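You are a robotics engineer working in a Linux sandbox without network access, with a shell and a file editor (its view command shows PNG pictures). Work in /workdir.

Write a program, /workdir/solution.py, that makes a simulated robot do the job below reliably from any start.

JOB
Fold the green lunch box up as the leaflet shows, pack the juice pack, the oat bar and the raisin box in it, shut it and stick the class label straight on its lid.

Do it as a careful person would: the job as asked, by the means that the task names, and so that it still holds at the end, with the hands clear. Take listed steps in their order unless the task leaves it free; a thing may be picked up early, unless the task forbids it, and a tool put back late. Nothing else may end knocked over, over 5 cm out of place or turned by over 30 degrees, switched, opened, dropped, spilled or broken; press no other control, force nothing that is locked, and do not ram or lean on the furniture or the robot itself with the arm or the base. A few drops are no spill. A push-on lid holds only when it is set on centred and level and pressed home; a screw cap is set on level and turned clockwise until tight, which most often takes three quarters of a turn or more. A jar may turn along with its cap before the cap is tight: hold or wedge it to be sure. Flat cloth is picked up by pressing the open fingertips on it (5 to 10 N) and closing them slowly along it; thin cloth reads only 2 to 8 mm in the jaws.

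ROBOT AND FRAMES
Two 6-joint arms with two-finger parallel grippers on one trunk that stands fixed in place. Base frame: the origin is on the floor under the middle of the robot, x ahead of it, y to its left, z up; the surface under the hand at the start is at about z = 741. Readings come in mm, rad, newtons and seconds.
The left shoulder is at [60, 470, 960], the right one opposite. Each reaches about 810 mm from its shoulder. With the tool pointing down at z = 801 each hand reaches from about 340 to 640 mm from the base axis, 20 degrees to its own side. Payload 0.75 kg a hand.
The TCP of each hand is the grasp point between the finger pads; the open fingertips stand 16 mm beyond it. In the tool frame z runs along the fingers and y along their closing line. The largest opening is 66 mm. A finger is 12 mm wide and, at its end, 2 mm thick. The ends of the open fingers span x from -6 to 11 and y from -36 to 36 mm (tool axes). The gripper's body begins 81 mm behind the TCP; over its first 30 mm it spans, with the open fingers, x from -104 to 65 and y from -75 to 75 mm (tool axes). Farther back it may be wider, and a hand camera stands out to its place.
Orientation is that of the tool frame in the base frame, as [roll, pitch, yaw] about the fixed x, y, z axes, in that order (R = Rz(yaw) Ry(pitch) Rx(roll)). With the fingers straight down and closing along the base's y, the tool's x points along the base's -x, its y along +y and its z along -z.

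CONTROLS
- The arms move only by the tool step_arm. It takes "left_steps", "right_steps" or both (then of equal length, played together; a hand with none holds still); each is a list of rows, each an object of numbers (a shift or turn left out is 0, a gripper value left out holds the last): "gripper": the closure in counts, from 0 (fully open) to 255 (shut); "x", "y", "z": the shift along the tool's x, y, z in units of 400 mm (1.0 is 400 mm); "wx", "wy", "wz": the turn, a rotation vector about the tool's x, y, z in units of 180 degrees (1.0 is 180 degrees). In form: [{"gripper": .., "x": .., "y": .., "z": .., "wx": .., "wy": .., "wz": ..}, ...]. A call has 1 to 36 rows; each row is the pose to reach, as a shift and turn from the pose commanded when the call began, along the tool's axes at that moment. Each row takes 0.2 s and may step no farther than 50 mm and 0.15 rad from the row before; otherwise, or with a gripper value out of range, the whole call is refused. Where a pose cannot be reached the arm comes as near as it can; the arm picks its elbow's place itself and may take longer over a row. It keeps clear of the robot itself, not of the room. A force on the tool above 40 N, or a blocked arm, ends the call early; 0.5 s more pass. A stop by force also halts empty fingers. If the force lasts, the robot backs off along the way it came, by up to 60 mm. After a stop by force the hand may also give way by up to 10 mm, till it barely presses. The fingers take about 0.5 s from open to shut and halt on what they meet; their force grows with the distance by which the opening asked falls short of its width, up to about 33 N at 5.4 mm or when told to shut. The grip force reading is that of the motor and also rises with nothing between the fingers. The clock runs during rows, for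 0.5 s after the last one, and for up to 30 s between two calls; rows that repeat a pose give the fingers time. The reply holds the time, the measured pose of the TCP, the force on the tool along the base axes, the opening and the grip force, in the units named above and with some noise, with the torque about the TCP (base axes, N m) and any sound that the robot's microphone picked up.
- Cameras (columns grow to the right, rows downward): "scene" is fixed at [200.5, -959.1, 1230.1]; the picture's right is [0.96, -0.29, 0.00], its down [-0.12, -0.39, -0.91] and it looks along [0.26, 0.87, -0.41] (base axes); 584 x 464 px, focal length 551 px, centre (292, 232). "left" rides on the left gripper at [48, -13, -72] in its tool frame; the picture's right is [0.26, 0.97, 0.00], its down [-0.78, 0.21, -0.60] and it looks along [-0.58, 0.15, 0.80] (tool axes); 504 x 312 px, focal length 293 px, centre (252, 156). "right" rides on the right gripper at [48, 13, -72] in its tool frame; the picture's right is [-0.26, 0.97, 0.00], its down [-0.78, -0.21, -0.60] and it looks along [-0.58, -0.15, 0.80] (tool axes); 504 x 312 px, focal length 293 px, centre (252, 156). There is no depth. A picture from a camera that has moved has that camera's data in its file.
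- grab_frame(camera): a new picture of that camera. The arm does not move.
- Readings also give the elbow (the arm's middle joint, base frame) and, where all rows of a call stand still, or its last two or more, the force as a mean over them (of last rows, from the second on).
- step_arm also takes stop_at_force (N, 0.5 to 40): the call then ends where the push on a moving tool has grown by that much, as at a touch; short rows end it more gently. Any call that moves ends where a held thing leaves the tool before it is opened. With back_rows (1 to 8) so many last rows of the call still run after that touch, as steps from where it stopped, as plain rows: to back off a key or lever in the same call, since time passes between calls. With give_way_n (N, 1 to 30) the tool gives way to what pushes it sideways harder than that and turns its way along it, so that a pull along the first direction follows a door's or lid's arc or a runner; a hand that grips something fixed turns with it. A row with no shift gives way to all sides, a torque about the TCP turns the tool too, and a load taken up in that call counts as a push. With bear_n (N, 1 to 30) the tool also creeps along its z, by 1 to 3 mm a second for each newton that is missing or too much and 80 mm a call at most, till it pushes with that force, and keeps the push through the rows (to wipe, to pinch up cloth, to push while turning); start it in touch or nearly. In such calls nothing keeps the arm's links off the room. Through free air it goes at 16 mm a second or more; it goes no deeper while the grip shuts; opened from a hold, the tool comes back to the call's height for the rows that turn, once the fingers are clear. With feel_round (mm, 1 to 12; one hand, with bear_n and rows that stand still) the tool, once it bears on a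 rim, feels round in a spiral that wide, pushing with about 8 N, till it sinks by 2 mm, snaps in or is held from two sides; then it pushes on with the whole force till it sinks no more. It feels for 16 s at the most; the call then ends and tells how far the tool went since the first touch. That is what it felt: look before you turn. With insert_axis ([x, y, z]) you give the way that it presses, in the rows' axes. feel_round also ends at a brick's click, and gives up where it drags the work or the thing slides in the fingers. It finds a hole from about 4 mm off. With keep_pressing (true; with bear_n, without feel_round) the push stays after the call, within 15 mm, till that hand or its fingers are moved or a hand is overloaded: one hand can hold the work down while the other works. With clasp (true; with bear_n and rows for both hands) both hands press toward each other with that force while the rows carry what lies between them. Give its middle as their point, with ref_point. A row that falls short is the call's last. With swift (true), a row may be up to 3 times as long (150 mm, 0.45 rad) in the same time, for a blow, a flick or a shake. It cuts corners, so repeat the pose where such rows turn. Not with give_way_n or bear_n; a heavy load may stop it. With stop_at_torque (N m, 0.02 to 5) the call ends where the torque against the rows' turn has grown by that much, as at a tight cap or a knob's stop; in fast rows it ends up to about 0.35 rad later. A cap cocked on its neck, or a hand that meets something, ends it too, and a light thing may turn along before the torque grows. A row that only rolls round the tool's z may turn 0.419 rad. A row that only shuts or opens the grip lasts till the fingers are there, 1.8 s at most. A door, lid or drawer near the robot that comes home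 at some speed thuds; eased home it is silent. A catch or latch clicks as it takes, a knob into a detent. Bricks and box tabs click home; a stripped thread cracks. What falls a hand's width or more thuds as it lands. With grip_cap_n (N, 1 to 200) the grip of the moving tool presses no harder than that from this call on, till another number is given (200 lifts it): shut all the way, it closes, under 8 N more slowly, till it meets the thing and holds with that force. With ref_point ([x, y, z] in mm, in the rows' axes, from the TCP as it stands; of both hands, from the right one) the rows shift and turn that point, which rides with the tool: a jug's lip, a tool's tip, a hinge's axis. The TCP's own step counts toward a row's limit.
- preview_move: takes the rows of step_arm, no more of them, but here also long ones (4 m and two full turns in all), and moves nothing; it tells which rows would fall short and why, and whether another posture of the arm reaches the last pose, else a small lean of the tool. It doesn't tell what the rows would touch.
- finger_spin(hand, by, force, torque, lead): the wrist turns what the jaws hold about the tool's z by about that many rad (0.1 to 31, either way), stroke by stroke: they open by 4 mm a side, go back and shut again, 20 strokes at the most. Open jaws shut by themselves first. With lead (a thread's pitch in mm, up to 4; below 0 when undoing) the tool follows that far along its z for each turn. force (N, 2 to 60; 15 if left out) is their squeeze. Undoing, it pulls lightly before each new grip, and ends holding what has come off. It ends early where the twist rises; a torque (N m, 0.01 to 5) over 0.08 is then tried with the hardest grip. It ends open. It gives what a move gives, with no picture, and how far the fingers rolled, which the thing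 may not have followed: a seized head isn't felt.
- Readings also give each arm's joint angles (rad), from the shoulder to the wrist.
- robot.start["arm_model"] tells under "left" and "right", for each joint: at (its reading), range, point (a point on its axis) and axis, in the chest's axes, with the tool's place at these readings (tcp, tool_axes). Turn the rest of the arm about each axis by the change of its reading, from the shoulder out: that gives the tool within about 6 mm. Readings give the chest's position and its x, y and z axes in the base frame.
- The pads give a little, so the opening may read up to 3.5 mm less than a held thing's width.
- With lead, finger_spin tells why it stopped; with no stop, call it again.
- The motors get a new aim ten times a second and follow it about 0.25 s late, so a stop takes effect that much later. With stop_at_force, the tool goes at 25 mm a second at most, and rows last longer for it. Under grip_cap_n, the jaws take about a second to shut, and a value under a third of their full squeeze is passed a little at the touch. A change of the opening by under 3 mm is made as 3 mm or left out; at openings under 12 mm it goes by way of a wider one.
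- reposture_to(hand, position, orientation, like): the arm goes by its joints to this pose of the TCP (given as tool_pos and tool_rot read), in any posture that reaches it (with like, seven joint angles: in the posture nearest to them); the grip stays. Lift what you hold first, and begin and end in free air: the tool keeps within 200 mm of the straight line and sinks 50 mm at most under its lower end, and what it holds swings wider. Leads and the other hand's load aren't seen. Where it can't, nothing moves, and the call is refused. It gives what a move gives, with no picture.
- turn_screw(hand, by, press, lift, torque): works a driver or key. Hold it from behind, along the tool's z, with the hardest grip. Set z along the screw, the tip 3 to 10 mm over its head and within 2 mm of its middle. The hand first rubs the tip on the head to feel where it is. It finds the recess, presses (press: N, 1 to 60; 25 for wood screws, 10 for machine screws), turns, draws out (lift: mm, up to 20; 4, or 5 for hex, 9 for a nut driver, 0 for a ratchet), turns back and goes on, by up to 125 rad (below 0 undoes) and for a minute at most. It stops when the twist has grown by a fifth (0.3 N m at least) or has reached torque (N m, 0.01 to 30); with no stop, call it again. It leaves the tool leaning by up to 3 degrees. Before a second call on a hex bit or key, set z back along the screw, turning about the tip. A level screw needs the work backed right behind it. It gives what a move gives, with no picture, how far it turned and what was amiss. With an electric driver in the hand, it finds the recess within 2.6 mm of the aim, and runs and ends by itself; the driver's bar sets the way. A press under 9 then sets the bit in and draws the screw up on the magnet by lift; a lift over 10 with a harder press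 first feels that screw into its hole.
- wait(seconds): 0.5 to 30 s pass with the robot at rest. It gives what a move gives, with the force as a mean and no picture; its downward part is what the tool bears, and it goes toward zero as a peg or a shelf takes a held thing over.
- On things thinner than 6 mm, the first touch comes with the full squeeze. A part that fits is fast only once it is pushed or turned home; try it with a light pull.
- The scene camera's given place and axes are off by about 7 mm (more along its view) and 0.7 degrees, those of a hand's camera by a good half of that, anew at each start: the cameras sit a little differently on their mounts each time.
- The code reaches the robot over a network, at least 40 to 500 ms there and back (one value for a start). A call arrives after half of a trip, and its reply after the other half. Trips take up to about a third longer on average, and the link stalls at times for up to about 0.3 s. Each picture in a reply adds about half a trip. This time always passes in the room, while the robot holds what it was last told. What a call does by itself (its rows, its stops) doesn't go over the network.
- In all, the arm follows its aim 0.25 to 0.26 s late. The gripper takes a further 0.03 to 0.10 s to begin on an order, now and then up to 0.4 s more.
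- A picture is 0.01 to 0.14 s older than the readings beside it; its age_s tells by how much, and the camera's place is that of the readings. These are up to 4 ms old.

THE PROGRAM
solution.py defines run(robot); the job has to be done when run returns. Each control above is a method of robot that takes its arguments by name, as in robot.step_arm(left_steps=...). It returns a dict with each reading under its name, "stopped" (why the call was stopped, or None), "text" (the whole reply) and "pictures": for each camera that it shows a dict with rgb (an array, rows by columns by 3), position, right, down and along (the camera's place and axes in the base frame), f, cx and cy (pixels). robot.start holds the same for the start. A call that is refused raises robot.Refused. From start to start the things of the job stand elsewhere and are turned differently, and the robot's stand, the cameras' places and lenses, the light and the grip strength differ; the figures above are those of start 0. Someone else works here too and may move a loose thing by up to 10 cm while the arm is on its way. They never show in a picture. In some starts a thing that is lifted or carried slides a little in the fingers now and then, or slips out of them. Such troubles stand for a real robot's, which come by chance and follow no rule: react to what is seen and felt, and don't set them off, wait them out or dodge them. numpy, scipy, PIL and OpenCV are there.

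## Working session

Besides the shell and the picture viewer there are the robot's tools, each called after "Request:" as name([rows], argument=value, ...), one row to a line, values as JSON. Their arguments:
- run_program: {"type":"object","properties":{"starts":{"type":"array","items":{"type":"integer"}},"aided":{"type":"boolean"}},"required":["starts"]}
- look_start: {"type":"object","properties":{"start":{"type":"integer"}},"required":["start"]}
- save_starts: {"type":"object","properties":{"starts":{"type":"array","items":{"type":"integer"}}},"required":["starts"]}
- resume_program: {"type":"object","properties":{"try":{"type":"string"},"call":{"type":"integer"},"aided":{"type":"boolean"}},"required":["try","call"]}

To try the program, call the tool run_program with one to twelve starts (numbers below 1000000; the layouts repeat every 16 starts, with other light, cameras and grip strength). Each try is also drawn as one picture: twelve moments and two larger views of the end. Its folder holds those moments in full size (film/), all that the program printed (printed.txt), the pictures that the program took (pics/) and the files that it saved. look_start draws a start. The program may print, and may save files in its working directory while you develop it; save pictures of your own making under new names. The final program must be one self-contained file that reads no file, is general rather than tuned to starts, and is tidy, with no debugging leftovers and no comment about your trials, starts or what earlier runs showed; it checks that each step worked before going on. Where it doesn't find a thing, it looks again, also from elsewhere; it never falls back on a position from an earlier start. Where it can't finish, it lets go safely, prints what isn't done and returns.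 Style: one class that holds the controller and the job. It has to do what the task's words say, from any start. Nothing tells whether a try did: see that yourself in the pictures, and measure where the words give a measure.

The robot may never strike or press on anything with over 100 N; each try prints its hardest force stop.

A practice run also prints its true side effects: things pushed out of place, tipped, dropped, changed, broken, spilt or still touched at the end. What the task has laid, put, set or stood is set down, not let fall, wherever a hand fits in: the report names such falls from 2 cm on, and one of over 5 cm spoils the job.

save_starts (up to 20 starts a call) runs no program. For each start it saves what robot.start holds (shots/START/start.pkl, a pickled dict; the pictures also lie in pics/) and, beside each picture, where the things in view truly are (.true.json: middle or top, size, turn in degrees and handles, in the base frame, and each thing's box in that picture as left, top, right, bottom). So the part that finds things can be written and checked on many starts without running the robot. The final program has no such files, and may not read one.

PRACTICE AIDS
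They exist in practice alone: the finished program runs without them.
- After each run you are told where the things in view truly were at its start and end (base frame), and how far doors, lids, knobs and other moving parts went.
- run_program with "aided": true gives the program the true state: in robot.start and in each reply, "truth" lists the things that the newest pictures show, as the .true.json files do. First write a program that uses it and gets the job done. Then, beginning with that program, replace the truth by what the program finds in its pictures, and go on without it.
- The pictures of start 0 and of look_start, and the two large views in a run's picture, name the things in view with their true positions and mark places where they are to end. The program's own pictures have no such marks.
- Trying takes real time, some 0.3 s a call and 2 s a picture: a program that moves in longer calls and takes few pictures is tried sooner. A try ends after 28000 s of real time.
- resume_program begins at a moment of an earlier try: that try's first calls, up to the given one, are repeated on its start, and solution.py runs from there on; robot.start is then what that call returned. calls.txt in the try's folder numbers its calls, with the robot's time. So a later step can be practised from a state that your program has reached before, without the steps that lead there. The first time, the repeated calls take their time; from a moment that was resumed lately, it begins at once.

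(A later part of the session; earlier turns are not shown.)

View /tmp/m.png

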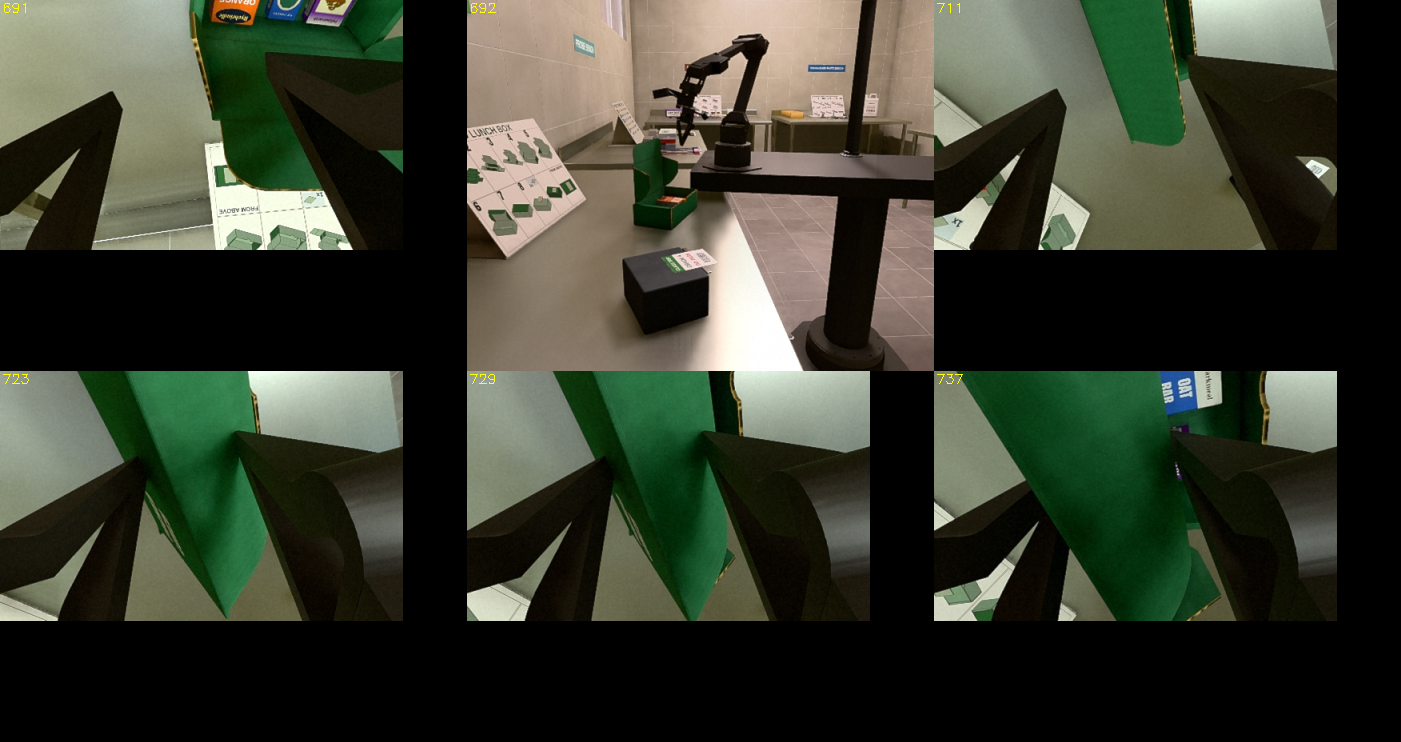

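```bash
cd /workdir/dev; python3 - <<'E'
import glob,re
for f in sorted(glob.glob('../runs/1[34]*/out.txt')):
    t=open(f).read()
    m=re.search(r'DO \d+ t\d+ shut lid.*?\n(.*?)\n  = ',t,re.S)
    if not m: continue
    o=[];true=0
    for l in m[1].split('\n'):
        if l.startswith('  >'):
            x=re.search(r' lid=(-?\d+)',l); true=int(x[1]) if x else true
        if l.startswith('obs'):
            x=re.search(r' lid:(-?\d+)',l); o.append(f"{true}{'/'+x[1] if x else ''}{'F' if 'FAIL' in l else ''}")
    w=[re.findall(r'  = .* %s=(\d+)'%k,t[:m.start()])[-1:] for k in('lw','rw')]
    print(f.split('/')[2],*sum(w,[]),':',*o[:8])
E
sed -n 30,80p core.py
```

```text
130_start1 : 12/13 19/21 29/30 41/42 53/54 90 90
132_start22 85 83 : 11/12 19/21 29/32 43/45 52/53 90/87 90/84
132_start34 82 82 : 13/16 23/24 31/32 42/43 52/53 91 91 91
132_start4 83 82 : 11/15 19/23 28/31 41/44 52/55 55/57
132_start42 83 82 : 8/12 17/21 27/29 40/43 52/54 89/87 89 89/84
132_start44 86 85 : 10/13 18/21 30/33 41/43 50/54 89 89/84 89/89
132_start5 83 83 : 13/15 24/25 32/33 42/43 54/56 91/86 91/83 91
135_start4 : 54/55 62/62 55/56
136_start4 : 10 19/23 28/32 42/45 51/54 56/59 60/65 88/82
137_start21 84 82 : 11 18 29/31 39/42 51/53 57/59 63/64 91/83
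137_start45 83 83 : 12 22/23 31/32 41/43 50/51 58/58 64/65 91/93
137_start48 84 84 : 8 18 29 41/43 50/53 57/59 63/66 90
137_start49 85 81 : 12/15 17 27 39/42 50/53 54/56 62/63 90/82
137_start50 83 82 : 6/7 20 30 41/42 51/52 57/57 64/65 89/94
139_start40 : 10 15/19 25 37 45 52 61/63 88
140_start46 84 81 : 8 19 26 38 47/51 54/58 62/65 87/84
140_start51 84 85 : 11 20 34/35 45/46 55/55 62/61 67/67 91
140_start53 83 83 : 10 19 28 38/41 49/52 56/59 64/67 90/84
140_start54 83 85 : 9 19 29/32 42/44 49/52 56/59 61/64 87
140_start55 85 83 : 12/16 20 28/31 40/42 50/52 54/58 65/66 91/87
140_start56 81 83 : 10 20 29/31 40/41 51/52 58/60 64/66 89
140_start57 83 83 : 10 19 27 41/44 51/54 54/59 62/65 87/100
141_start58 83 85 : 10 19 31/34 42/45 52/54 59/61 64/65 90/83
141_start59 85 85 : 8 15 25 36 47/51 54/58 59/63 86/86
141_start61 83 83 : 11 16/19 28 40/43 50/53 56/58 62/64 88/87
141_start62 83 81 : 10 18 30/32 41/42 50/52 58/59 64/66 89
141_start63 85 84 : 12 20 28 44/45 50/52 59/60 66/68 90/86
141_start64 83 85 : 7/10 13/18 27 38 49/51 56/57 63/65 91/93
141_start65 84 84 : 9 19 26 39 50/51 55/57 62/64 89
141_start66 83 85 : 11 20 31 45/45 52/52 59/59 64/65 90/92
141_start68 83 82 : 12 19 28/31 39/42 50/54 57/60 61/65 89/92
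144_start71 85 69 : 13 17 17/20 17/20 9/11 11/15 17F -10F
144_start73 85 84 : 10 19 25 38 49/51 56/58 65/66 90/83
144_start74 84 83 : 9 20/23 28/32 40/43 50/53 57/60 63/66 88/84
        F=sorted(glob.glob(s.dir+'/pics/*.png'),key=lambda f:int(f.split('/')[-1].split('_')[0])); K=[int(l.split()[0]) for l in open(s.dir+'/calls.txt') if 'grab_frame' in l]; f=F[K.index(n)-len(K)]; assert cam in f.split('/')[-1]
        return s.j.prepare(cam,dict(e['pic'],rgb=cv2.imread(f)[...,::-1]))
    def load(s,k):
        o=s.o=s.log['obs'][k]; j=s.j; j.state=o['state'].copy(); j.covariance=o['cov'].copy(); j.casts={c:list(x)*5 for c,x in o['casts'].items()}
        j.things={n:SimpleNamespace(body=solid(c),pose=p) for n,(c,p) in pickle.loads(o['things']).items()}
        return [s.view(*v) for v in o['views']]
    def at(s,mark):
        d=pickle.loads(s.log['ck'][mark]); s.j.__dict__.update(d); j=s.j
        for h in HANDS: j.reply=dict(j.reply,**{h+'_joint angles':np.insert(j.aim[h]*JOINT_SIGN[h],2,0)})
        return j
def why(j,st,hands=None,lim=-0.3):
    panels=j.cloud(j.box_bodies(without=st.moving))
    for v in st.variants[:40]:
        poses,op=j.course(st.plan(**v))
        for hand in hands or j.ways_for(st)[0]:
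            for b in(1,-1):
                qs=j.inverse(hand,poses,b); room=j.joint_room(qs)
                if room>lim:
                    other=HANDS[hand=='left']
                    O=dict({n:j.cloud([(t.body,t.pose)]) for n,t in j.things.items() if n not in st.touching},plate=j.cloud(j.room_bodies()[:1]),ped=j.cloud([(j.pedestal,shift(SHOULDER[hand]))]),arm=j.cloud(j.arm_bodies(other,PARKED,OPEN)))
                    g={n:min(j.gap(j.arm_bodies(hand,q,o),P) for q,o in zip(qs,op)) for n,P in O.items()}
                    m=np.minimum(qs-JOINT_LOW,JOINT_HIGH-qs).min(0)
                    print(*[x if isinstance(x,str) else np.round(x[:2,3] if np.ndim(x)==2 else x) for x in v.values()],hand,b,'room %.2f j%d'%(room,m.argmin()),{n:round(x) for n,x in g.items() if x<8},'clear %.0f'%min(j.clearance(hand,q,None,panels) for q in qs))
def mockat(i,mark='end'):
    j=fake(pickle.load(open(f'/workdir/shots/{i}/start.pkl','rb'))); j.__dict__.update(pickle.loads(pickle.load(open(f'/tmp/mock{i}/log.pkl','rb'))['ck'][mark]))
    for h in HANDS: j.reply=dict(j.reply,**{h+'_joint angles':np.insert(j.aim[h]*JOINT_SIGN[h],2,0)})
    return j
def plan_view(j,extra=None,k=.35):
    im=np.full((int(1200*k),int(1900*k),3),255,np.uint8); f=lambda P:np.int32(np.c_[(950-P[:,1])*k,(1100-P[:,0])*k])
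    cv2.polylines(im,[cv2.convexHull(f(np.array(j.on_table)))],True,(200,150,0))
    for b,p in j.room_bodies()+[(j.pedestal,shift(s)) for s in SHOULDER.values()]: cv2.polylines(im,[cv2.convexHull(f(apply(p,b.corners)))],True,(0,0,200))
    for b,p in j.box_bodies(): cv2.polylines(im,[cv2.convexHull(f(apply(p,b.corners)))],True,(0,140,0))
    if extra is not None:
        for u in f(extra): cv2.circle(im,tuple(map(int,u)),1,(0,0,0),-1)
    return im
def chart(j,st,hand='left'):
    R=np.arange(260,661,50); A=np.arange(-180,180,10); PP=j.panel_poses()
    for v in st.variants:
        M=np.full((len(R),len(A)),-1.)
        poses,_=j.course(st.plan(**v)); B=[b for p in poses for b in j.hand_bodies(hand,p)]
        g={n:j.gap(B,apply(PP[n],j.panels[n].body.cloud)) for n in j.panels if n not in st.moving}; g['table']=min(apply(p,b.corners)[:,2].min() for b,p in B)-j.state[TABLE]
        bad={n:round(x) for n,x in g.items() if x<1}
        mv=np.array([[j.footing(j.placed((60+r,SHOULDER[hand][1],a))) for a in A] for r in R])@inv(j.footing())
        for b in(1,-1): M=np.maximum(M,j.joint_room(j.inverse(hand,mv[:,:,None]@np.array(poses),b)))
        print(*[np.round(x) if not isinstance(x,str) else x for x in v.values()],bad or '',*['r%d:%d[%d..%d]'%(r,(m>.05).sum(),A[m>.05].min(),A[m>.05].max()) for r,m in zip(R,M) if m.max()>.05])
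```

```bash
cd /workdir/dev; sed -i 's/\[(j.pedestal,shift(SHOULDER\[hand\]))\]/[j.pedestals[hand]]/; s/\[(j.pedestal,shift(s)) for s in SHOULDER.values()\]/list(j.pedestals.values())/' core.py
sed -i "s/'clear %.0f'%min(j.clearance(hand,q,None,panels) for q in qs))/'clear %.0f'%min(j.clearance(hand,q,None,panels) for q in qs),'cmd %.0f'%min(j.gap([(j.plate,STILL),j.pedestals[hand]],j.cloud(j.arm_bodies(hand,q-j.offsets(hand),o))) for q,o in zip(qs,op)))/" core.py
cat > _t.py <<'E'
from core import *
R=Replay('144_start71'); j=R.at('end')
print({n:round(j.angle(n)) for n in ('lid','flap','left wing','right wing')},j.state[PLACE],j.done,j.workers)
for st in j.lid_strokes():
    f=j.footing(); print(st.name,j.overlap(f[None],st.support),j.gap(j.room_bodies(),apply(f,st.swept))); why(j,st)
st=j.hauling(j.state[PLACE][None]); print('haul',len(st.variants)); why(j,st)
st=j.sliding(j.state[PLACE][None]); print('slide',len(st.variants)); why(j,st)
j=R.at('s161'); print(np.degrees(j.offsets('right')))
for p in (-19,-5,19,-32,-45):
    st=j.taking('oat bar','right',p,(34,)); print(p); why(j,st,lim=0)
E
python3 _t.py
```

```text
{'lid': -8, 'flap': 66, 'left wing': 83, 'right wing': 85} [ 366.18 -443.6  1252.21] {'room', 'left', 'right', 'raisin box', 'juice pack', 'long walls'} ['right']
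shut the lid [-55.4] 30.0
0 0 1 right 1 room 0.49 j2 {} clear 27 cmd 30
0 20 1 right 1 room 0.00 j2 {} clear 25 cmd 30
0 -20 1 right 1 room 0.49 j4 {} clear 29 cmd 30
haul 6
22 left 1 right 1 room 0.65 j1 {} clear 26 cmd 30
22 left 1 right -1 room 0.22 j3 {} clear 26 cmd 30
35 left 1 right 1 room 0.55 j1 {} clear 28 cmd 30
35 left 1 right -1 room 0.38 j3 {} clear 28 cmd 30
22 right -1 right 1 room 0.57 j2 {} clear 26 cmd 24
22 right -1 right -1 room 0.17 j3 {} clear 26 cmd 26
35 left -1 right 1 room 0.56 j1 {} clear 30 cmd 30
35 left -1 right -1 room 0.39 j3 {} clear 30 cmd 30
35 right 1 right 1 room 0.24 j5 {} clear 30 cmd 26
35 right 1 right -1 room 0.28 j3 {} clear 30 cmd 28
35 right -1 right 1 room 0.67 j2 {} clear 29 cmd 26
35 right -1 right -1 room 0.23 j5 {} clear 29 cmd 28
slide 4
[89. 89.] 28 0 1 right 1 room 0.27 j5 {} clear 30 cmd 30
[89. 89.] 28 0 1 right -1 room -0.14 j3 {} clear 30 cmd 30
[89. 89.] 28 0 -1 right 1 room 0.44 j2 {} clear 30 cmd 30
[89. 89.] 28 0 -1 right -1 room -0.14 j3 {} clear 30 cmd 30
[89. 89.] -28 0 1 right 1 room 0.20 j5 {} clear 30 cmd 30
[89. 89.] -28 0 1 right -1 room -0.14 j3 {} clear 30 cmd 30
[89. 89.] -28 0 -1 right 1 room 0.52 j1 {} clear 30 cmd 30
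[89. 89.] -28 0 -1 right -1 room -0.14 j3 {} clear 30 cmd 30
[-1.09  0.06 -0.04  2.92 -1.51 -2.87]
-19
34 0 right 1 room 0.25 j5 {} clear 30 cmd 5
34 0 right -1 room 0.07 j3 {} clear 30 cmd 13
34 180 right 1 room 0.14 j2 {'plate': -13, 'ped': -2} clear 26 cmd -30
34 180 right -1 room 0.14 j2 {'plate': -13, 'ped': -2} clear 26 cmd -30
-5
34 0 right 1 room 0.18 j2 {'plate': 0} clear 27 cmd -7
34 180 right 1 room 0.06 j2 {'plate': -11} clear 26 cmd -20
19
34 0 right 1 room 0.14 j2 {'plate': -12, 'ped': -2} clear 26 cmd -24
34 0 right -1 room 0.14 j2 {'plate': -12, 'ped': -2} clear 26 cmd -28
34 180 right 1 room 0.43 j2 {'plate': 7} clear 30 cmd -1
34 180 right -1 room 0.10 j3 {'plate': 7} clear 30 cmd 6
-32
34 0 right 1 room 0.11 j5 {} clear 30 cmd 16
34 0 right -1 room 0.13 j3 {} clear 30 cmd 24
34 180 right -1 room 0.21 j2 {'plate': -15, 'ped': -9} clear 29 cmd -30
-45
34 0 right 1 room 0.04 j5 {} clear 18 cmd 18
34 0 right -1 room 0.16 j3 {} clear 18 cmd 25
34 180 right -1 room 0.23 j2 {'plate': -15, 'ped': -15} clear 13 cmd -30
```

```bash
cd /workdir/dev; grep -n "class Stroke" -A22 src/00_head.py; grep -n "support\|widen_table\|self.overlap" src/*.py | cut -c1-200; python3 ed.py __init__ seek sees look_again survey
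```

```text
src/00_head.py:216:#   the points in support must lie on the table, and those in swept must be free for the card to pass (both in the box frame);
src/00_head.py:220:Stroke = namedtuple('Stroke', 'name plan act variants moving touching support swept hands subject after tilts',
src/20_world.py:155:    def widen_table(self, points):
src/35_survey.py:221:        self.widen_table(np.vstack([apply(pose, body.corners) for body, pose in self.room_bodies()[1:] + self.box_bodies()[:1]]))
src/42_stroke.py:42:        if self.overlap(footing[None], stroke.support)[0] < -10 or self.gap(self.room_bodies(), apply(footing, stroke.swept)) < 4:
src/50_room.py:18:        supported = (self.overlap(moves @ self.footing(),
src/50_room.py:19:                                  stroke.support) > 0) & (distance(moves @ self.footing(), stroke.swept) > 14)
src/50_room.py:32:                room = self.joint_room(first[:, None]) * supported * clear
src/50_room.py:87:                            self.overlap(moves @ self.footing(), self.panels['floor'].body.corners) + 30)
src/50_room.py:220:                self.widen_table([place + 25 * unit(self.middle - place)])
src/60_fold.py:113:                            support=170 * x * X[None], swept=self.sweep(self.carried_by('back'), [{}], tilts + [tilt(58)]),
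src/70_pack.py:90:        free = (pose for pose in poses[self.overlap(poses, body.corners / 2) > 0] if self.gap([(body, pose)], others, 40) > 36)
    def __init__(self, robot):
        self.robot = robot
        self.reply = robot.start
        self.random = np.random.default_rng(0)
        self.aim = {hand: self.read_joints(hand) for hand in HANDS}
        self.command = {hand: self.read_pose(hand) for hand in HANDS}
        self.friction = {hand: np.zeros(6) for hand in HANDS}
        self.opening = {hand: OPEN for hand in HANDS}
        self.parked = {hand: PARKED for hand in HANDS}
        self.hand = 'left'
        self.workers = list(HANDS)
        self.load = None
        self.push = 0.0
        self.adrift = set()
        self.clicks = 0
        self.done = set()
        self.tries, self.ways_tried, self.setbacks = Counter(), Counter(), 0
        self.build_robot()
        self.build_blank()
        self.things = {}
        self.middle, self.on_table, self.table = None, [], None
        self.packed = {}
        self.label_across = False
        self.casts = {camera: [] for camera in BLOCK}
        self.state = np.zeros(STATES)
        self.state[TABLE] = 741
        arm = [2.0] * 6 + [0.4] * 3 + [3.0] * 3 + [0.7]
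        scene = [1e-3] * 6 + [0.7] * 3 + [6.0, 6.0, 12.0, 0.7]
        self.covariance = np.diag(np.r_[30, 30, 8, 8, 0.01, [0.3] * 16, arm, arm, scene] ** 2)

    def seek(self, name):
        """Looks for a thing with a hand camera: where it was, where a picture hints at it, and then farther and farther round."""
        places = [self.under(self.things[name].pose)] if name in self.things else []
        places.append(self.under(self.glimpse(self.snap('scene'), name, self.middle, 550)[1]))
        round_about = [self.middle + (*polar(radius, a), 0) for radius, step in ((220, 60), (400, 24))
                       for a in range(0, 360, step)]
        places += sorted((place for place in round_about if self.gap(self.room_bodies(FOOD), place[None] + 70 * Z) > 20),
                         key=lambda place: norm(place - places[0]))
        tried = []
        while places and len(tried) < 30:
            place = places.pop(0)
            with contextlib.suppress(Setback):
                view = self.look(place + 40 * Z, Z, 290, hand=self.nearest_hand(place))
                tried.append(place)
                self.things.pop(name, None)
                if self.find(view, name, place, 70):
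                    return
                hints = self.glimpse(view, name, place, 300), self.glimpse(self.snap('scene'), name, self.middle, 550)
                for likeness, pose in sorted(hints, key=lambda hint: hint[0]):
                    if likeness > 0.4 and norm(tried - self.under(pose), axis=1).min() > 50:
                        self.note(name, likeness, pose)
                        places.insert(0, self.under(pose))
        raise Setback(f'the {name} is not to be seen')

    def sees(self, subject):
        """Looks from where the hand is whether the box or another thing is still there."""
        if subject == 'box':
            self.loosen(1.0, 0.5)
            return self.observe([self.snap('scene'), self.snap(self.hand)], scales=(2.5, 1, 1))
        return subject is None or self.find(self.snap(self.hand), subject, self.under(self.things[subject].pose), 50)

    def look_again(self, subject):
        if subject == 'box':
            self.review()
        else:
            self.seek(subject)

    def survey(self):
        """Finds all things, and takes the table to be the area that they span."""
        self.wake()
        views = [self.snap('scene')]
        self.find_box(views)
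        self.find_leaflet(views)
        for hand in HANDS:
            self.parked[hand] = self.parking_posture(views[0], hand)
            self.park(hand)
        views.append(self.snap('scene'))
        self.find_box(views[1:])
        self.find_leaflet(views)
        self.middle = self.state[:3].copy()
        self.seek('feeder')
        for name in FOOD:
            self.find(views[1], name, self.middle, 550)
        self.workers = [hand for hand in HANDS if norm(self.middle - SHOULDER[hand]) < 830]
        for hand in self.workers:
            self.calibrate(hand)
        self.find_leaflet(views)
        self.middle = self.state[:3].copy()
        for name in [*FOOD, 'feeder']:
            self.seek(name)
        self.widen_table(np.vstack([apply(pose, body.corners) for body, pose in self.room_bodies()[1:] + self.box_bodies()[:1]]))
        self.follow_leaflet(self.snap('scene'))
```

```bash
cd /workdir/dev; sed -n 212,226p src/00_head.py; python3 ed.py search | tail -12; cat > _e.py <<'E'
from ed import *
rep("corners((-100, 180), (-592, 592), (775, 836))","corners((-100, 178), (-595, 595), (775, 836))")
rep("self.pedestals[hand]], arm) > 5","self.pedestals[hand]], arm) > 7")
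rep("""        pedestal = solid(np.array([(*polar(r, a), z) for r, z in ((112, -125), (70, 20)) for a in range(0, 360, 30)]), 25)""",
"""        pedestal = solid(np.array([(*polar(r, a), z) for r, z in ((112, -125), (68, 20)) for a in range(0, 360, 30)]), 25)""")
rep("self.table[:, 2:]).max((1, 2))","self.table[:, 2:]).max((1, 2), initial=-np.inf)")
rep('''        """A stroke that takes the whole box along need keep clear of it only as the hand goes in."""''',
'''        """A stroke that takes the whole box along may begin anywhere, and need keep clear of it only as the hand goes in."""''')
rep("return stroke._replace(variants=variants, moving=self.panels)","return stroke._replace(variants=variants, moving=self.panels, support=np.zeros((0, 3)))")
rep('''        leeway = np.minimum(distance(moves, thinned(self.cloud(self.box_bodies()), 18)),
                            self.overlap(moves @ self.footing(), self.panels['floor'].body.corners) + 30)
''','''        gaps = distance(moves, thinned(self.cloud(self.box_bodies()), 18))
        leeway = np.minimum(gaps, self.overlap(moves @ self.footing(), self.panels['floor'].body.corners) + 30)
''')
rep("free = leeway >= min(leeway[here][0], margin)","free = (leeway >= min(leeway[here][0], margin)) & (gaps >= min(gaps[here][0], 8))")
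rep('''        supported = (self.overlap(moves @ self.footing(),
                                  stroke.support) > 0) & (distance(moves @ self.footing(), stroke.swept) > 14)
''','''        footings = moves @ self.footing()
        supported = (self.overlap(footings, stroke.support) > 0) & (distance(footings, stroke.swept) > 14)
''')
rep('''        room = np.max([room for room, _ in self.scope(stroke, moves, distance)],
                      0) if stroke.subject == 'box' else np.ones(len(moves))
''','''        room = np.ones(len(moves))
        if stroke.subject == 'box':
            room = np.max([room for room, _ in self.scope(stroke, moves, distance)], 0)
''')
rep('''        self.done = set()
''','''        self.done, self.creased = set(), set()
''')
rep('''            if made and peak > 120:
''','''            if made and peak > 120:
                self.creased.add(name)
''')
rep('''                    lack = (121 if lid < 50 else 117) - self.angle('flap')
''','''                    if lid < 50 and self.angle('lid') < lid - 12:
                        self.free_lid()
                        raise Setback('a wing keeps the lid from going down')
                    lack = (121 if lid < 50 else 117) - self.angle('flap')
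''')
rep('''    def lid_strokes(self):
''','''    def free_lid(self):
        """Lets the lid spring back, so that its wings can be creased anew."""
        self.let_go()
        self.creased.clear()
        self.expect({name: self.spring_back(self.angle(name)) for name in ('lid', 'flap')})

    def lid_strokes(self):
''')
rep('''        wings = [self.turning_wing(side, leans) for leans, enough in (((60, 48), 76), ((15, 30, 0), 40))
                 for side in SIDES if self.angle(f'{side} wing') < enough]
''','''        sides = [side for side in SIDES if self.angle(f'{side} wing') < 76 or f'{side} wing' not in self.creased]
        wings = [self.turning_wing(side, (60, 48)) for side in sides]
        wings += [self.turning_wing(side, (15, 30, 0)) for side in sides if self.angle(f'{side} wing') < 40]
''')
E
python3 _e.py; sed -i "s/^KEEP=('parked',/KEEP=('creased','parked',/" harness.py; echo "def test(j): j.creased={'left wing','right wing'}; j.watch=('shut','fold'); j.run()" | python3 build.py 144_start71 s708
```

```text
# A stroke of one hand:
#   plan(**variant) gives its legs, each a list of (pose, opening) waypoints, and act(legs, **variant) runs them;
#   the hand may meet the moving panels and the things that it is touching;
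#   the points in support must lie on the table, and those in swept must be free for the card to pass (both in the box frame);
#   its subject is looked at once more before it begins;
#   it can be made only where the stroke that it comes after can be made too;
#   its tilts are the poses that it tips the box through.
Stroke = namedtuple('Stroke', 'name plan act variants moving touching support swept hands subject after tilts',
                    defaults=((), (), ORIGIN[None], ORIGIN[None], HANDS, 'box', None, ()))

# What the fingers hold, its pose in the tool frame, and a maker of the stroke that puts it down again.
Load = namedtuple('Load', 'name body pose put_back')


        state = state.copy()
        points = apply(inv(self.footing(state)), self.cloud(self.box_bodies(state)))
        points = points[self.random.choice(len(points), 300, replace=False)]
        for span, turns in ((reach, yaws), (reach / 8, np.arange(-8, 9, 2))):
            places = state[:3] + corners(*[np.linspace(-span, span, 25)] * 2, (0,))
            turns = state[YAW] + turns
            scores = np.array([sum(self.sample(view.vote, self.project(view, places[:, None] + apply(turn(Z, yaw), points))).sum(1)
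                                   for view in views) for yaw in turns])
            i, j = np.unravel_index(scores.argmax(), scores.shape)
            state[:3], state[YAW] = places[j], turns[i]
        return state

resume 144_start71 708
```

Request:
resume_program(try="144_start71", call=708, aided=true)

```text
start 71: the program ran to its end; ended at 1641 s after 211 calls; force stops 0; side effects: none; picture: runs/145_start71/film.png
truly, at the start (base frame, mm): green lunch box middle [533.0, -575.0, 742.0], turned 66.0 degrees; juice pack middle [38.0, -779.0, 756.0], turned -172.0 degrees; green lunch box inside top [530.0, -573.0, 744.0], turned 66.0 degrees; oat bar middle [239.0, -631.0, 749.0], turned 114.0 degrees; raisin box middle [165.0, -885.0, 750.0], turned -156.0 degrees; class label middle [751.0, -509.0, 816.0], turned -146.0 degrees; green lunch box left lid wing middle [339.0, -608.0, 742.0], turned to 0.0 degrees (shut 90.0, open 0.0); leaflet middle [452.0, -1026.0, 874.0], turned -178.0 degrees; green lunch box left back ear middle [411.0, -651.0, 742.0], turned to 0.0 degrees (shut 90.0, open 0.0); green lunch box left inner wall middle [457.0, -750.0, 742.0], turned to 0.0 degrees (shut 90.0, open 0.0); green lunch box left wall top middle [469.0, -721.0, 742.0], turned to 0.0 degrees (shut 90.0, open 0.0); green lunch box left outer wall middle [482.0, -692.0, 742.0], turned to -0.0 degrees (shut 90.0, open 0.0); green lunch box right lid wing middle [425.0, -410.0, 742.0], turned to 0.0 degrees (shut 90.0, open 0.0)
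truly, at the end (base frame, mm): green lunch box middle [323.0, -765.0, 742.0], turned -148.0 degrees; juice pack middle [280.0, -806.0, 759.0], turned -148.0 degrees; raisin box middle [380.0, -755.0, 753.0], turned -148.0 degrees; class label middle [751.0, -509.0, 816.0], turned -146.0 degrees; green lunch box tuck flap middle [332.0, -779.0, 910.0], turned to 71.5 degrees (shut 90.0, open 0.0); green lunch box left lid wing middle [419.0, -739.0, 851.0], turned to 68.4 degrees (shut 90.0, open 0.0); green lunch box front wall middle [294.0, -719.0, 771.0], turned to 89.5 degrees (shut 90.0, open 0.0); green lunch box left wall top middle [404.0, -714.0, 801.0], turned to 82.6 degrees (shut 90.0, open 0.0); green lunch box left inner wall middle [401.0, -716.0, 773.0], turned to 96.6 degrees (shut 90.0, open 0.0); green lunch box left outer wall middle [407.0, -712.0, 772.0], turned to 89.6 degrees (shut 90.0, open 0.0); green lunch box lid middle [349.0, -806.0, 853.0], turned to 7.2 degrees (shut 90.0, open 0.0); green lunch box right inner wall middle [246.0, -814.0, 773.0], turned to 100.3 degrees (shut 90.0, open 0.0); green lunch box back wall middle [352.0, -811.0, 772.0], turned to 89.6 degrees (shut 90.0, open 0.0)
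truly, parts that move: green lunch box left lid wing turns from 90 (shut) to 0 (open) degrees: 0 at the start, -26.1 to 143 on the way, 68.4 at the end; green lunch box left back ear turns from 90 (shut) to 0 (open) degrees: 0 at the start, -7.6 to 109.9 on the way, 89.5 at the end; green lunch box left inner wall turns from 90 (shut) to 0 (open) degrees: 0 at the start, 0 to 100.2 on the way, 96.6 at the end; green lunch box left wall top turns from 90 (shut) to 0 (open) degrees: 0 at the start, -0.1 to 97.8 on the way, 82.6 at the end; green lunch box left outer wall turns from 90 (shut) to 0 (open) degrees: -0 at the start, -0.2 to 91.3 on the way, 89.6 at the end; green lunch box right lid wing turns from 90 (shut) to 0 (open) degrees: 0 at the start, -0.2 to 135.7 on the way, 80.6 at the end; green lunch box tuck flap turns from 90 (shut) to 0 (open) degrees: -0 at the start, -5.2 to 131.2 on the way, 71.5 at the end; green lunch box lid turns from 90 (shut) to 0 (open) degrees: -0 at the start, -1 to 24.1 on the way, 7.2 at the end
```

```bash
cd /workdir; cut -c1-120 runs/145_start71/out.txt | sed 's/ lt=8.//; s/ rt=7.//; s/ ri=10.//' | sed -n 10,95p
```

```text
  > 727 t1330 w41.5 p8 box 6 2 -2 0 fl=118
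obs2 729 sr ok 80/83 mv 3 0  | lid=17 fl=118 rw=68
  > 731 t1332 w41.5 p8 box 7 4 -3 0 fl=125
obs3 733 sr ok 65/69 mv 10 1 lid:21 fl:110 | d[1.5 0.7 0.6] -0.6 t0 lid=17 fl=125 rw=68
  > 735 t1335 w61.5 p0 box 2 1 -1 0 lid=7 fl=70
obs4 740 sr ok 114/129 mv 2 0 lid:10 fl:58 | d[3.3 2.4 0.6] -0.6 t0 lid=6 fl=70 rw=68
  = 742 t1340 w61.5 p0 box 3 2 -1 0
Setback in shutting the lid: a wing keeps the lid from going down
obs5 746 sr ok 98/105 mv 0 0  | d[3.6 2.7 0.6] -0.9 t0 lid=6 fl=70 rw=68
obs6 750 sr ok 76/82 mv 2 -0 fl:69 | d[1.6 3.  0.5] -0.5 t0 lid=6 rw=68
DO 747 t1357 fold left wing r 146 60 -1 @344 -643 171 r333/-157
  > 756 t1367 w2.3 p12 box 2 3 0 0 lid=4 fl=51 lw=129
  > 759 t1379 w23.8 p0 box 2 3 0 0 ba=90 fl=56 lw=74
obs7 765 srr ok 241/262 mv 31 17 lid:3 fl:56 lw:74 | d[5.3 0.9 0.6] -0.1 t0 rw=68
  = 767 t1388 w66.1 p0 box 5 1 0 0
obs8 770 sr ok 75/95 mv 7 1 rw:84 | d[-1.3 -0.4  0.6] -0.6 t0 rw=68
DO 767 t1401 fold left wing r 146 60 -1 @322 -673 -171 r331/-134
  > 776 t1411 w2.3 p12 box -1 -0 -1 0 lid=7 fl=38 lw=133
  > 779 t1423 w23.8 p0 box -1 -0 -1 0 lid=4 fl=56 lw=76
obs9 785 srr ok 283/301 mv 24 14 fl:55 lw:76 | d[ 5.5 -1.5  0.7] 0.6 t0 rw=68
  = 787 t1432 w65.8 p0 box 5 -1 1 0
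obs10 790 sr ok 72/81 mv 1 -0 rw:80 | d[ 5.6 -2.6  0.8] 1.0 t0 rw=68
DO 787 t1439 fold left wing r 146 60 -1 @315 -696 -158 r341/-116
  > 796 t1448 w2.3 p12 box 6 -3 1 0 fl=35 lw=136
  > 799 t1461 w23.8 p0 box 6 -3 1 0 fl=55 lw=80
obs11 805 srr ok 251/279 mv 16 11 lw:80 | d[ 4.8 -1.5  0.8] 0.2 t0 lid=4 rw=68
  = 807 t1469 w65.8 p0 box 5 -1 0 0
obs12 810 sr ok 65/69 mv 0 -0 rw:70 | d[ 4.8 -1.8  0.8] 0.4 t0 rw=68
obs13 813 sr ok 64/68 mv 1 -0  |
DO 810 t1478 fold right wing r 146 60 1 @312 -713 -148 r350/-104
  > 819 t1487 w2.6 p12 box 4 -2 1 0 fl=50 rw=128
  > 822 t1499 w23.8 p0 box 4 -2 1 0 fl=55 rw=74
obs14 828 srr ok 164/173 mv 35 -18 fl:53 rw:73 | d[8.  0.1 0.9] -0.1 t0
  = 830 t1506 w66.1 p0 box 8 0 0 0
obs15 833 sr ok 73/77 mv 1 0  | d[ 6.8 -0.3  0.9] -0.3 t0
DO 830 t1513 fold right wing r 146 60 1 @339 -735 -166 r384/-122
  > 839 t1522 w2.6 p12 box 7 -0 0 0 fl=37 rw=136
  > 842 t1534 w23.8 p0 box 7 -0 0 0 fl=55 rw=79
obs16 848 srr ok 165/208 mv 22 -11 rw:94 | d[8.5 0.3 0.9] -0.1 t0 fl=55 rw=79
  = 850 t1541 w66.1 p0 box 8 0 0 0
obs17 853 sr ok 93/96 mv 2 -0  | d[6.6 0.3 0.9] 0.0 t0 rw=79
DO 850 t1549 shut lid r 0 0 1 @352 -750 -177 r404/-133
  > 857 t1553 w56.0 p0 box 7 0 0 0 lid=6 fl=70
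  > 859 t1555 w56.0 p0 box 7 0 0 0 lid=9 fl=94
  > 861 t1557 w50.2 p0 box 7 0 0 0 lid=11 fl=108
  > 863 t1559 w42.0 p0 box 7 -5 0 0 fl=111
  > 865 t1560 w42.3 p5 box 7 -5 0 0 fl=116
obs18 867 sr ok 72/75 mv 4 2  | d[ 7.  -0.7  0.9] -1.8 t0 lid=13 fl=117 rw=79
  > 869 t1562 w40.0 p5 box 7 -1 -2 0 ba=91 lid=17 fl=118
obs19 871 sr ok 73/75 mv 4 1  | lid=17 fl=118 rw=79
  > 873 t1564 w40.3 p5 box 7 3 -3 0 lid=22 fl=120
  > 875 t1565 w40.6 p10 box 7 3 -3 0 fl=122
obs20 877 sr ok 56/58 mv 5 1 lid:26 | d[ 8.1 -0.7  0.9] -1.8 t0 lid=23 fl=122 rw=80
  > 879 t1568 w40.6 p10 box 7 -16 -1 0 lid=24 fl=131 rw=82
obs21 881 sr ok 72/77 mv 16 -1 lid:28 fl:105 | d[ 1.2 -1.5  0.9] -0.2 t0 lid=24 fl=131 rw=82
  > 883 t1570 w60.6 p0 box 1 -2 0 0 lid=13 fl=75
  > 885 t1573 w60.6 p0 box 1 -3 0 0 lid=11
obs22 888 sr ok 100/116 mv 5 0 lid:14 fl:63 | d[4.3 0.5 0.9] -0.6 t0 lid=11 fl=75 rw=81
  = 890 t1576 w60.6 p0 box 4 1 -1 0
Setback in shutting the lid: a wing keeps the lid from going down
obs23 897 srr ok 206/221 mv 2 -0 fl:68 | d[5.9 0.7 0.9] -0.3 t0 lid=11 fl=75 rw=81
obs24 901 sr ok 58/66 mv 8 0  | d[-1.6  0.1  1. ] -0.5 t0 lid=11 fl=75 rw=81
DO 898 t1600 fold left wing r 146 60 -1 @339 -722 -174 r376/-131
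  > 907 t1609 w2.3 p12 box -2 0 0 0 lid=14 fl=72 lw=119
  > 910 t1621 w24.1 p0 box -2 0 0 0 ba=90 lid=7 lw=68
obs25 916 srr ok 275/290 mv 42 26 lid:7 lw:67 rw:89 | d[ 5.9 -1.3  1. ] -0.7 t0 fl=72 lw=68 rw=81
  = 918 t1630 w66.1 p0 box 6 -1 -1 0
Not done: shutting the lid
Not done: sticking the label on
Not done: pressing the label down
== MARK end 919 t 1641.4 cpu 41
```

```bash
cd /workdir/dev; python3 ed.py lead there_and_back grip_legs; cat > _e.py <<'E'
from ed import *
rep('''        self.done, self.creased = set(), set()
''','''        self.done = set()
        self.peaks = Counter()
''')
rep('''            if made and peak > 120:
                self.creased.add(name)
''','''            self.peaks[name] = peak * made
            if made and peak > 120:
''')
rep("self.creased.clear()","self.peaks.clear()")
rep('''"""The angle that a crease keeps of the largest that it was bent to."""''','''"""The angle that a crease keeps of the one that it was held at."""''')
put('80','''    def curling_flap(self, angle):
        def plan(peak, lean, flip):
            ways = self.there_and_back(lambda lid, flap: self.pose_of('flap', {'lid': lid, 'flap': flap}),
                                       [(self.angle('lid'), self.angle('flap')), (-peak / 10, peak)],
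                                       [(0, max(self.spring_back(peak), 0))])
            edge = (0.7 * lean, 271.3) if abs(lean) < 45 else (77 * np.sign(lean), 265)
            return self.grip_legs('flap', edge, 90 - lean, flip, *ways, depth=24)

        return self.bending('flap', plan, choices(peak=[angle], lean=(0, 30, -30, 60, -60), flip=(1, -1)), push=6, early=True)
''')
put('80','''    def lid_strokes(self):
        """The strokes that can come next in shutting the box. The wings can be creased only while the flap is straight."""
        def is_creased(wing):
            return min(self.angle(wing) + self.tries[f'fold the {wing}'], self.spring_back(self.peaks[wing])) > 81

        if self.angle('lid') > 40:
            raise Setback('the lid has sunk too far for the flap to be tucked in')
        sides = [side for side in SIDES if not is_creased(f'{side} wing')]
        if not sides:
            return [self.curling_flap(100) if self.angle('flap') < 38 else self.tucking()]
        if self.angle('flap') > 30:
            return [self.curling_flap(0)]
        return ([self.turning_wing(side, (60, 48)) for side in sides] +
                [self.turning_wing(side, (15, 30, 0)) for side in sides if self.angle(f'{side} wing') < 40])
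''')
rep('''            scores = np.array([sum(self.sample(view.vote, self.project(view, places[:, None] + apply(turn(Z, yaw), points))).sum(1)
                                   for view in views) for yaw in turns])
''','''            guesses = [places[:, None] + apply(turn(Z, yaw), points) for yaw in turns]
            scores = np.array([sum(self.sample(view.vote, self.project(view, guess)).sum(1) for view in views)
                               for guess in guesses])
''')
E
python3 _e.py; sed -i "s/^KEEP=('creased',/KEEP=('peaks',/" harness.py; echo "def test(j): j.peaks=Counter({'left wing':146,'right wing':146}); j.watch=('shut','fold'); j.run()" | python3 build.py 144_start71 s708
```

```text
    def lead(self, legs, push=0.0, early=False, dwell=SETTING_TIME, layers=1):
        """Runs the legs of a grip on a panel's faces, with a push (N) where it turns back. False if it did not get that far."""
        try:
            self.move(legs['enter'], stride=12)
            self.move(legs['grip'], stride=8, dwell=2)
            if not self.holds_card(layers):
                self.move(legs['enter'][::-1], stride=15)
                return False
            self.move(legs['lead'], push=push * early)
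            self.press(legs['lead'][-1], push)
            self.wait(dwell)
            self.move(legs['ease'] + legs['leave'][:2], dwell=2)
            self.move(legs['leave'][2:], stride=20)
            return True
        except Setback:
            self.let_go()
            return False

    @staticmethod
    def there_and_back(pose, there, back):
        """The poses on the way through some key rows of numbers, and those on the way on through some more."""
        return [pose(*row) for row in through(*there)], [pose(*row) for row in through(there[-1], *back)]

    def grip_legs(self, name, edge, heading, flip, poses, back=(), slacks=(), axis=None, depth=17.0, opening=30.0):
        """Takes a panel by its faces at a point of its edge, with the wrist toward heading, and leads it through poses.

        With slack, the hand stays behind the panel by that angle about the axis, and only the outer fingertip pushes it.
        """
        grip = frame(vec(*edge, CARD / 2), -vec(*polar(1, heading), 0), flip * Z)
        first = poses[0] @ grip
        first[:3, 3] = apply(self.panel_poses()[name], grip[:3, 3])
        aside = first @ shift(-flip * np.clip((first[2, 3] - self.state[TABLE] - 12) / 2, 5, opening / 2) * Y)
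        reach = min(depth, (aside[2, 3] - self.state[TABLE] - 4) / max(-first[2, 2], 0.01))
        grip = grip @ shift(depth * Z)
        axis = self.panels[name].axis if axis is None else axis
        behind = shift(-CARD / 2 * Z) @ grip
        lead = [self.at_tip(pose @ turn(axis, -slack, behind[:3, 3]) @ behind,
                            4 + depth * sin(min(slack, 90)) + slack / 15, OUTER * flip)
                if slack else self.at_tip(pose @ grip, 0) for pose, slack in itertools.zip_longest(poses, slacks)]
        return dict(enter=[self.at_tip(aside @ shift(ahead * Z), wide, OUTER * flip)
                           for ahead, wide in ((-50, opening + 20), (-12, opening), (reach, opening))],
                    grip=[self.at_tip(blend(first @ shift(reach * Z), poses[0] @ grip, 0.7), 9), lead[0]],
                    lead=lead[1:],
                    ease=[self.at_tip(pose @ grip, 0) for pose in back],
                    leave=[self.at_tip([*poses, *back][-1] @ grip @ shift(-out * Z), wide)
                           for out, wide in ((0, 12), (0, 24), (depth + 12, 24), (depth + 55, OPEN))])

resume 144_start71 708
```

Request:
resume_program(try="144_start71", call=708, aided=true)

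```text
start 71: the program ran to its end; ended at 1628 s after 240 calls; force stops 0; side effects: none; picture: runs/146_start71/film.png
truly, at the start (base frame, mm): green lunch box middle [533.0, -575.0, 742.0], turned 66.0 degrees; juice pack middle [38.0, -779.0, 756.0], turned -172.0 degrees; green lunch box inside top [530.0, -573.0, 744.0], turned 66.0 degrees; oat bar middle [239.0, -631.0, 749.0], turned 114.0 degrees; raisin box middle [165.0, -885.0, 750.0], turned -156.0 degrees; class label middle [751.0, -509.0, 816.0], turned -146.0 degrees; green lunch box left lid wing middle [339.0, -608.0, 742.0], turned to 0.0 degrees (shut 90.0, open 0.0); leaflet middle [452.0, -1026.0, 874.0], turned -178.0 degrees; green lunch box left back ear middle [411.0, -651.0, 742.0], turned to 0.0 degrees (shut 90.0, open 0.0); green lunch box left inner wall middle [457.0, -750.0, 742.0], turned to 0.0 degrees (shut 90.0, open 0.0); green lunch box left wall top middle [469.0, -721.0, 742.0], turned to 0.0 degrees (shut 90.0, open 0.0); green lunch box left outer wall middle [482.0, -692.0, 742.0], turned to -0.0 degrees (shut 90.0, open 0.0); green lunch box right lid wing middle [425.0, -410.0, 742.0], turned to 0.0 degrees (shut 90.0, open 0.0)
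truly, at the end (base frame, mm): class label middle [323.0, -672.0, 800.0], turned -6.0 degrees; green lunch box front wall middle [343.0, -620.0, 771.0], turned to 89.3 degrees (shut 90.0, open 0.0); green lunch box lid middle [337.0, -675.0, 798.0], turned to 91.4 degrees (shut 90.0, open 0.0); green lunch box right inner wall middle [246.0, -665.0, 773.0], turned to 101.1 degrees (shut 90.0, open 0.0); green lunch box left wall top middle [432.0, -684.0, 801.0], turned to 82.6 degrees (shut 90.0, open 0.0); green lunch box left inner wall middle [428.0, -684.0, 773.0], turned to 96.7 degrees (shut 90.0, open 0.0); green lunch box left outer wall middle [435.0, -684.0, 772.0], turned to 89.6 degrees (shut 90.0, open 0.0)
truly, parts that move: green lunch box left lid wing turns from 90 (shut) to 0 (open) degrees: 0 at the start, 0 to 140.5 on the way, 89 at the end; green lunch box left back ear turns from 90 (shut) to 0 (open) degrees: 0 at the start, 0 to 0 on the way, 0 at the end; green lunch box left inner wall turns from 90 (shut) to 0 (open) degrees: 0 at the start, 0 to 96.7 on the way, 96.7 at the end; green lunch box left wall top turns from 90 (shut) to 0 (open) degrees: 0 at the start, 0 to 82.6 on the way, 82.6 at the end; green lunch box left outer wall turns from 90 (shut) to 0 (open) degrees: -0 at the start, -0 to 89.6 on the way, 89.6 at the end; green lunch box right lid wing turns from 90 (shut) to 0 (open) degrees: 0 at the start, 0 to 139.5 on the way, 89 at the end; green lunch box tuck flap turns from 90 (shut) to 0 (open) degrees: 48.3 at the start, -9.5 to 124.7 on the way, 88.1 at the end; green lunch box right wall top turns from 90 (shut) to 0 (open) degrees: 78.1 at the start, 78.1 to 78.1 on the way, 78.1 at the end
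```

```bash
cd /workdir; grep -v "^obs" runs/146_start71/out.txt | cut -c1-100 | sed -n 8,36p; tail -4 runs/146_start71/out.txt | cut -c1-140
```

```text
  > 727 t1330 w41.5 p8 box 6 1 -2 0 fl=118
  > 731 t1332 w41.5 p8 box 6 2 -3 0 fl=125
  > 735 t1335 w61.8 p0 box 5 2 0 0 lid=7 fl=70
  = 742 t1340 w61.8 p0 box 4 3 0 0
Setback in shutting the lid: a wing keeps the lid from going down
DO 747 t1355 fold flap r 0 0 1 @346 -649 171 r337/-157
  > 754 t1361 w2.0 p0 box 4 2 -1 0 fl=67
  > 756 t1366 w2.0 p6 box 4 1 -1 3 lid=0 fl=3
  > 759 t1377 w24.1 p0 box 4 1 -1 1 ba=90 fl=11
  > 761 t1378 w65.5 p0 box 4 1 -1 0 lid=4 fl=22
  = 764 t1378 w65.5 p0 box 4 3 0 0
DO 764 t1385 fold left wing r 146 60 1 @347 -647 170 r337/-158
  > 773 t1393 w2.3 p12 box 9 9 4 3 lw=140
  > 776 t1405 w23.8 p0 box 9 8 6 0 lw=85
  = 781 t1407 w65.8 p0 box 7 1 0 0
DO 781 t1410 fold right wing r 146 60 -1 @342 -653 176 r336/-151
  > 786 t1413 w30.2 p0 box 7 2 0 0 rw=60
  = 793 t1419 w49.6 p0 box -0 1 0 0
DO 793 t1427 fold right wing r 142 48 1 @341 -654 177 r336/-150
  > 802 t1437 w2.3 p12 box 5 1 -1 0 fl=-10 rw=139
  > 805 t1450 w23.8 p0 box 5 1 -1 0 fl=10 rw=83
  = 813 t1456 w66.1 p0 box 6 2 0 0
DO 813 t1460 fold flap r 100 0 1 @342 -654 175 r337/-152
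  > 820 t1465 w2.0 p0 box 6 3 0 0 fl=13
  > 822 t1469 w2.0 p6 box 6 2 0 8 fl=95
  > 825 t1481 w23.8 p0 box 7 13 0 0 lid=6 fl=44
  = 833 t1485 w65.8 p0 box 6 2 0 0
DO 833 t1490 shut lid r 0 0 1 @339 -666 175 r341/-150
  > 840 t1494 w56.0 p0 box 5 1 0 0 lid=9 fl=63
obs26 933 sr ok 50/54 mv 1 -0  | fl=88 lt=83 lw=89 rt=78 ri=101 rw=89
DO 930 t1605 press label down r 0 0 @343 -670 175 r346/-150
  items jui [57.  8. 19.] 1 t0; rai [-50.  11.  13.] 1 t0; oat [-1.  2. 12.] 1 t0; cla [14.  0. 60.] -0 t2;
== MARK end 948 t 1628.0 cpu 25
```

```bash
cd /workdir/dev; cat > t_rake.py <<'E'
def test(j):
    def where():
        j.seek('oat bar'); t=j.robot.truth['oat bar']; print('BAR',t['centre'],t['yaw'],t['tilt'])
    j.survey(); m=j.middle
    for k in range(2):
        j.middle=vec(-50,-680,741)
        try: j.perform(j.raking('oat bar','right'),may_shift=False)
        except Setback as e: print('Setback',e)
        j.middle=m; where()
    for k in range(4):
        try: j.set_aside('oat bar',may_shift=False); where(); break
        except Setback as e: print('Setback',e); j.recover(e); where()
E
python3 build.py < t_rake.py
```

```text
(no output)
```

Request:
run_program(starts=[71], aided=true)

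```text
start 71: the program ran to its end; ended at 154 s after 77 calls; force stops 0; side effects: none; picture: runs/147_start71/film.png
truly, at the start (base frame, mm): green lunch box middle [533.0, -575.0, 742.0], turned 66.0 degrees; juice pack middle [38.0, -779.0, 756.0], turned -172.0 degrees; green lunch box inside top [530.0, -573.0, 744.0], turned 66.0 degrees; oat bar middle [239.0, -631.0, 749.0], turned 114.0 degrees; raisin box middle [165.0, -885.0, 750.0], turned -156.0 degrees; class label middle [751.0, -509.0, 816.0], turned -146.0 degrees; green lunch box left lid wing middle [339.0, -608.0, 742.0], turned to 0.0 degrees (shut 90.0, open 0.0); leaflet middle [452.0, -1026.0, 874.0], turned -178.0 degrees; green lunch box left back ear middle [411.0, -651.0, 742.0], turned to 0.0 degrees (shut 90.0, open 0.0); green lunch box left inner wall middle [457.0, -750.0, 742.0], turned to 0.0 degrees (shut 90.0, open 0.0); green lunch box left wall top middle [469.0, -721.0, 742.0], turned to 0.0 degrees (shut 90.0, open 0.0); green lunch box left outer wall middle [482.0, -692.0, 742.0], turned to -0.0 degrees (shut 90.0, open 0.0); green lunch box right lid wing middle [425.0, -410.0, 742.0], turned to 0.0 degrees (shut 90.0, open 0.0)
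truly, at the end (base frame, mm): green lunch box middle [533.0, -575.0, 742.0], turned 66.0 degrees; juice pack middle [38.0, -779.0, 756.0], turned -172.0 degrees; green lunch box inside top [530.0, -573.0, 744.0], turned 66.0 degrees; oat bar middle [104.0, -947.0, 749.0], turned 49.0 degrees; raisin box middle [165.0, -885.0, 750.0], turned -156.0 degrees; class label middle [751.0, -509.0, 816.0], turned -146.0 degrees; leaflet middle [452.0, -1026.0, 874.0], turned -178.0 degrees
truly, parts that move: green lunch box left lid wing turns from 90 (shut) to 0 (open) degrees: 0 at the start, 0 to 0 on the way, 0 at the end; green lunch box left back ear turns from 90 (shut) to 0 (open) degrees: 0 at the start, 0 to 0 on the way, 0 at the end; green lunch box left inner wall turns from 90 (shut) to 0 (open) degrees: 0 at the start, 0 to 0 on the way, 0 at the end; green lunch box left wall top turns from 90 (shut) to 0 (open) degrees: 0 at the start, 0 to 0 on the way, 0 at the end; green lunch box left outer wall turns from 90 (shut) to 0 (open) degrees: -0 at the start, -0 to -0 on the way, -0 at the end; green lunch box right lid wing turns from 90 (shut) to 0 (open) degrees: 0 at the start, 0 to 0 on the way, 0 at the end; green lunch box tuck flap turns from 90 (shut) to 0 (open) degrees: -0 at the start, -0 to -0 on the way, -0 at the end; green lunch box lid turns from 90 (shut) to 0 (open) degrees: -0 at the start, -0 to -0 on the way, -0 at the end
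```

```bash
cd /workdir; grep -v "^obs" runs/147_start71/out.txt | cut -c1-140
```

```text
find0 9 feeder 70 0.87 [  1.4 -18.6  -1.9] 1
find8 41 oat bar 50 0.14 FAIL
find10 46 oat bar 50 0.12 FAIL
DO 44 t93 draw oat bar into reach r 35 -1 @539 -574 66 r490/78
BAR [165.0, -647.0, 749.0] 114.0 0
find12 55 oat bar 50 0.72 [-1.2 -6.  -0.7] 0
DO 53 t106 draw oat bar into reach r 42 -1 @539 -574 66 r490/78
BAR [91.0, -661.0, 749.0] 114.0 0
DO 65 t126 take oat bar r 12 0 @539 -574 66 r490/78
DO 70 t141 set oat bar aside r [ 110 -947] @539 -574 66 r490/78
BAR [104.0, -947.0, 749.0] 49.0 0
== MARK end 77 t 153.9 cpu 26
```

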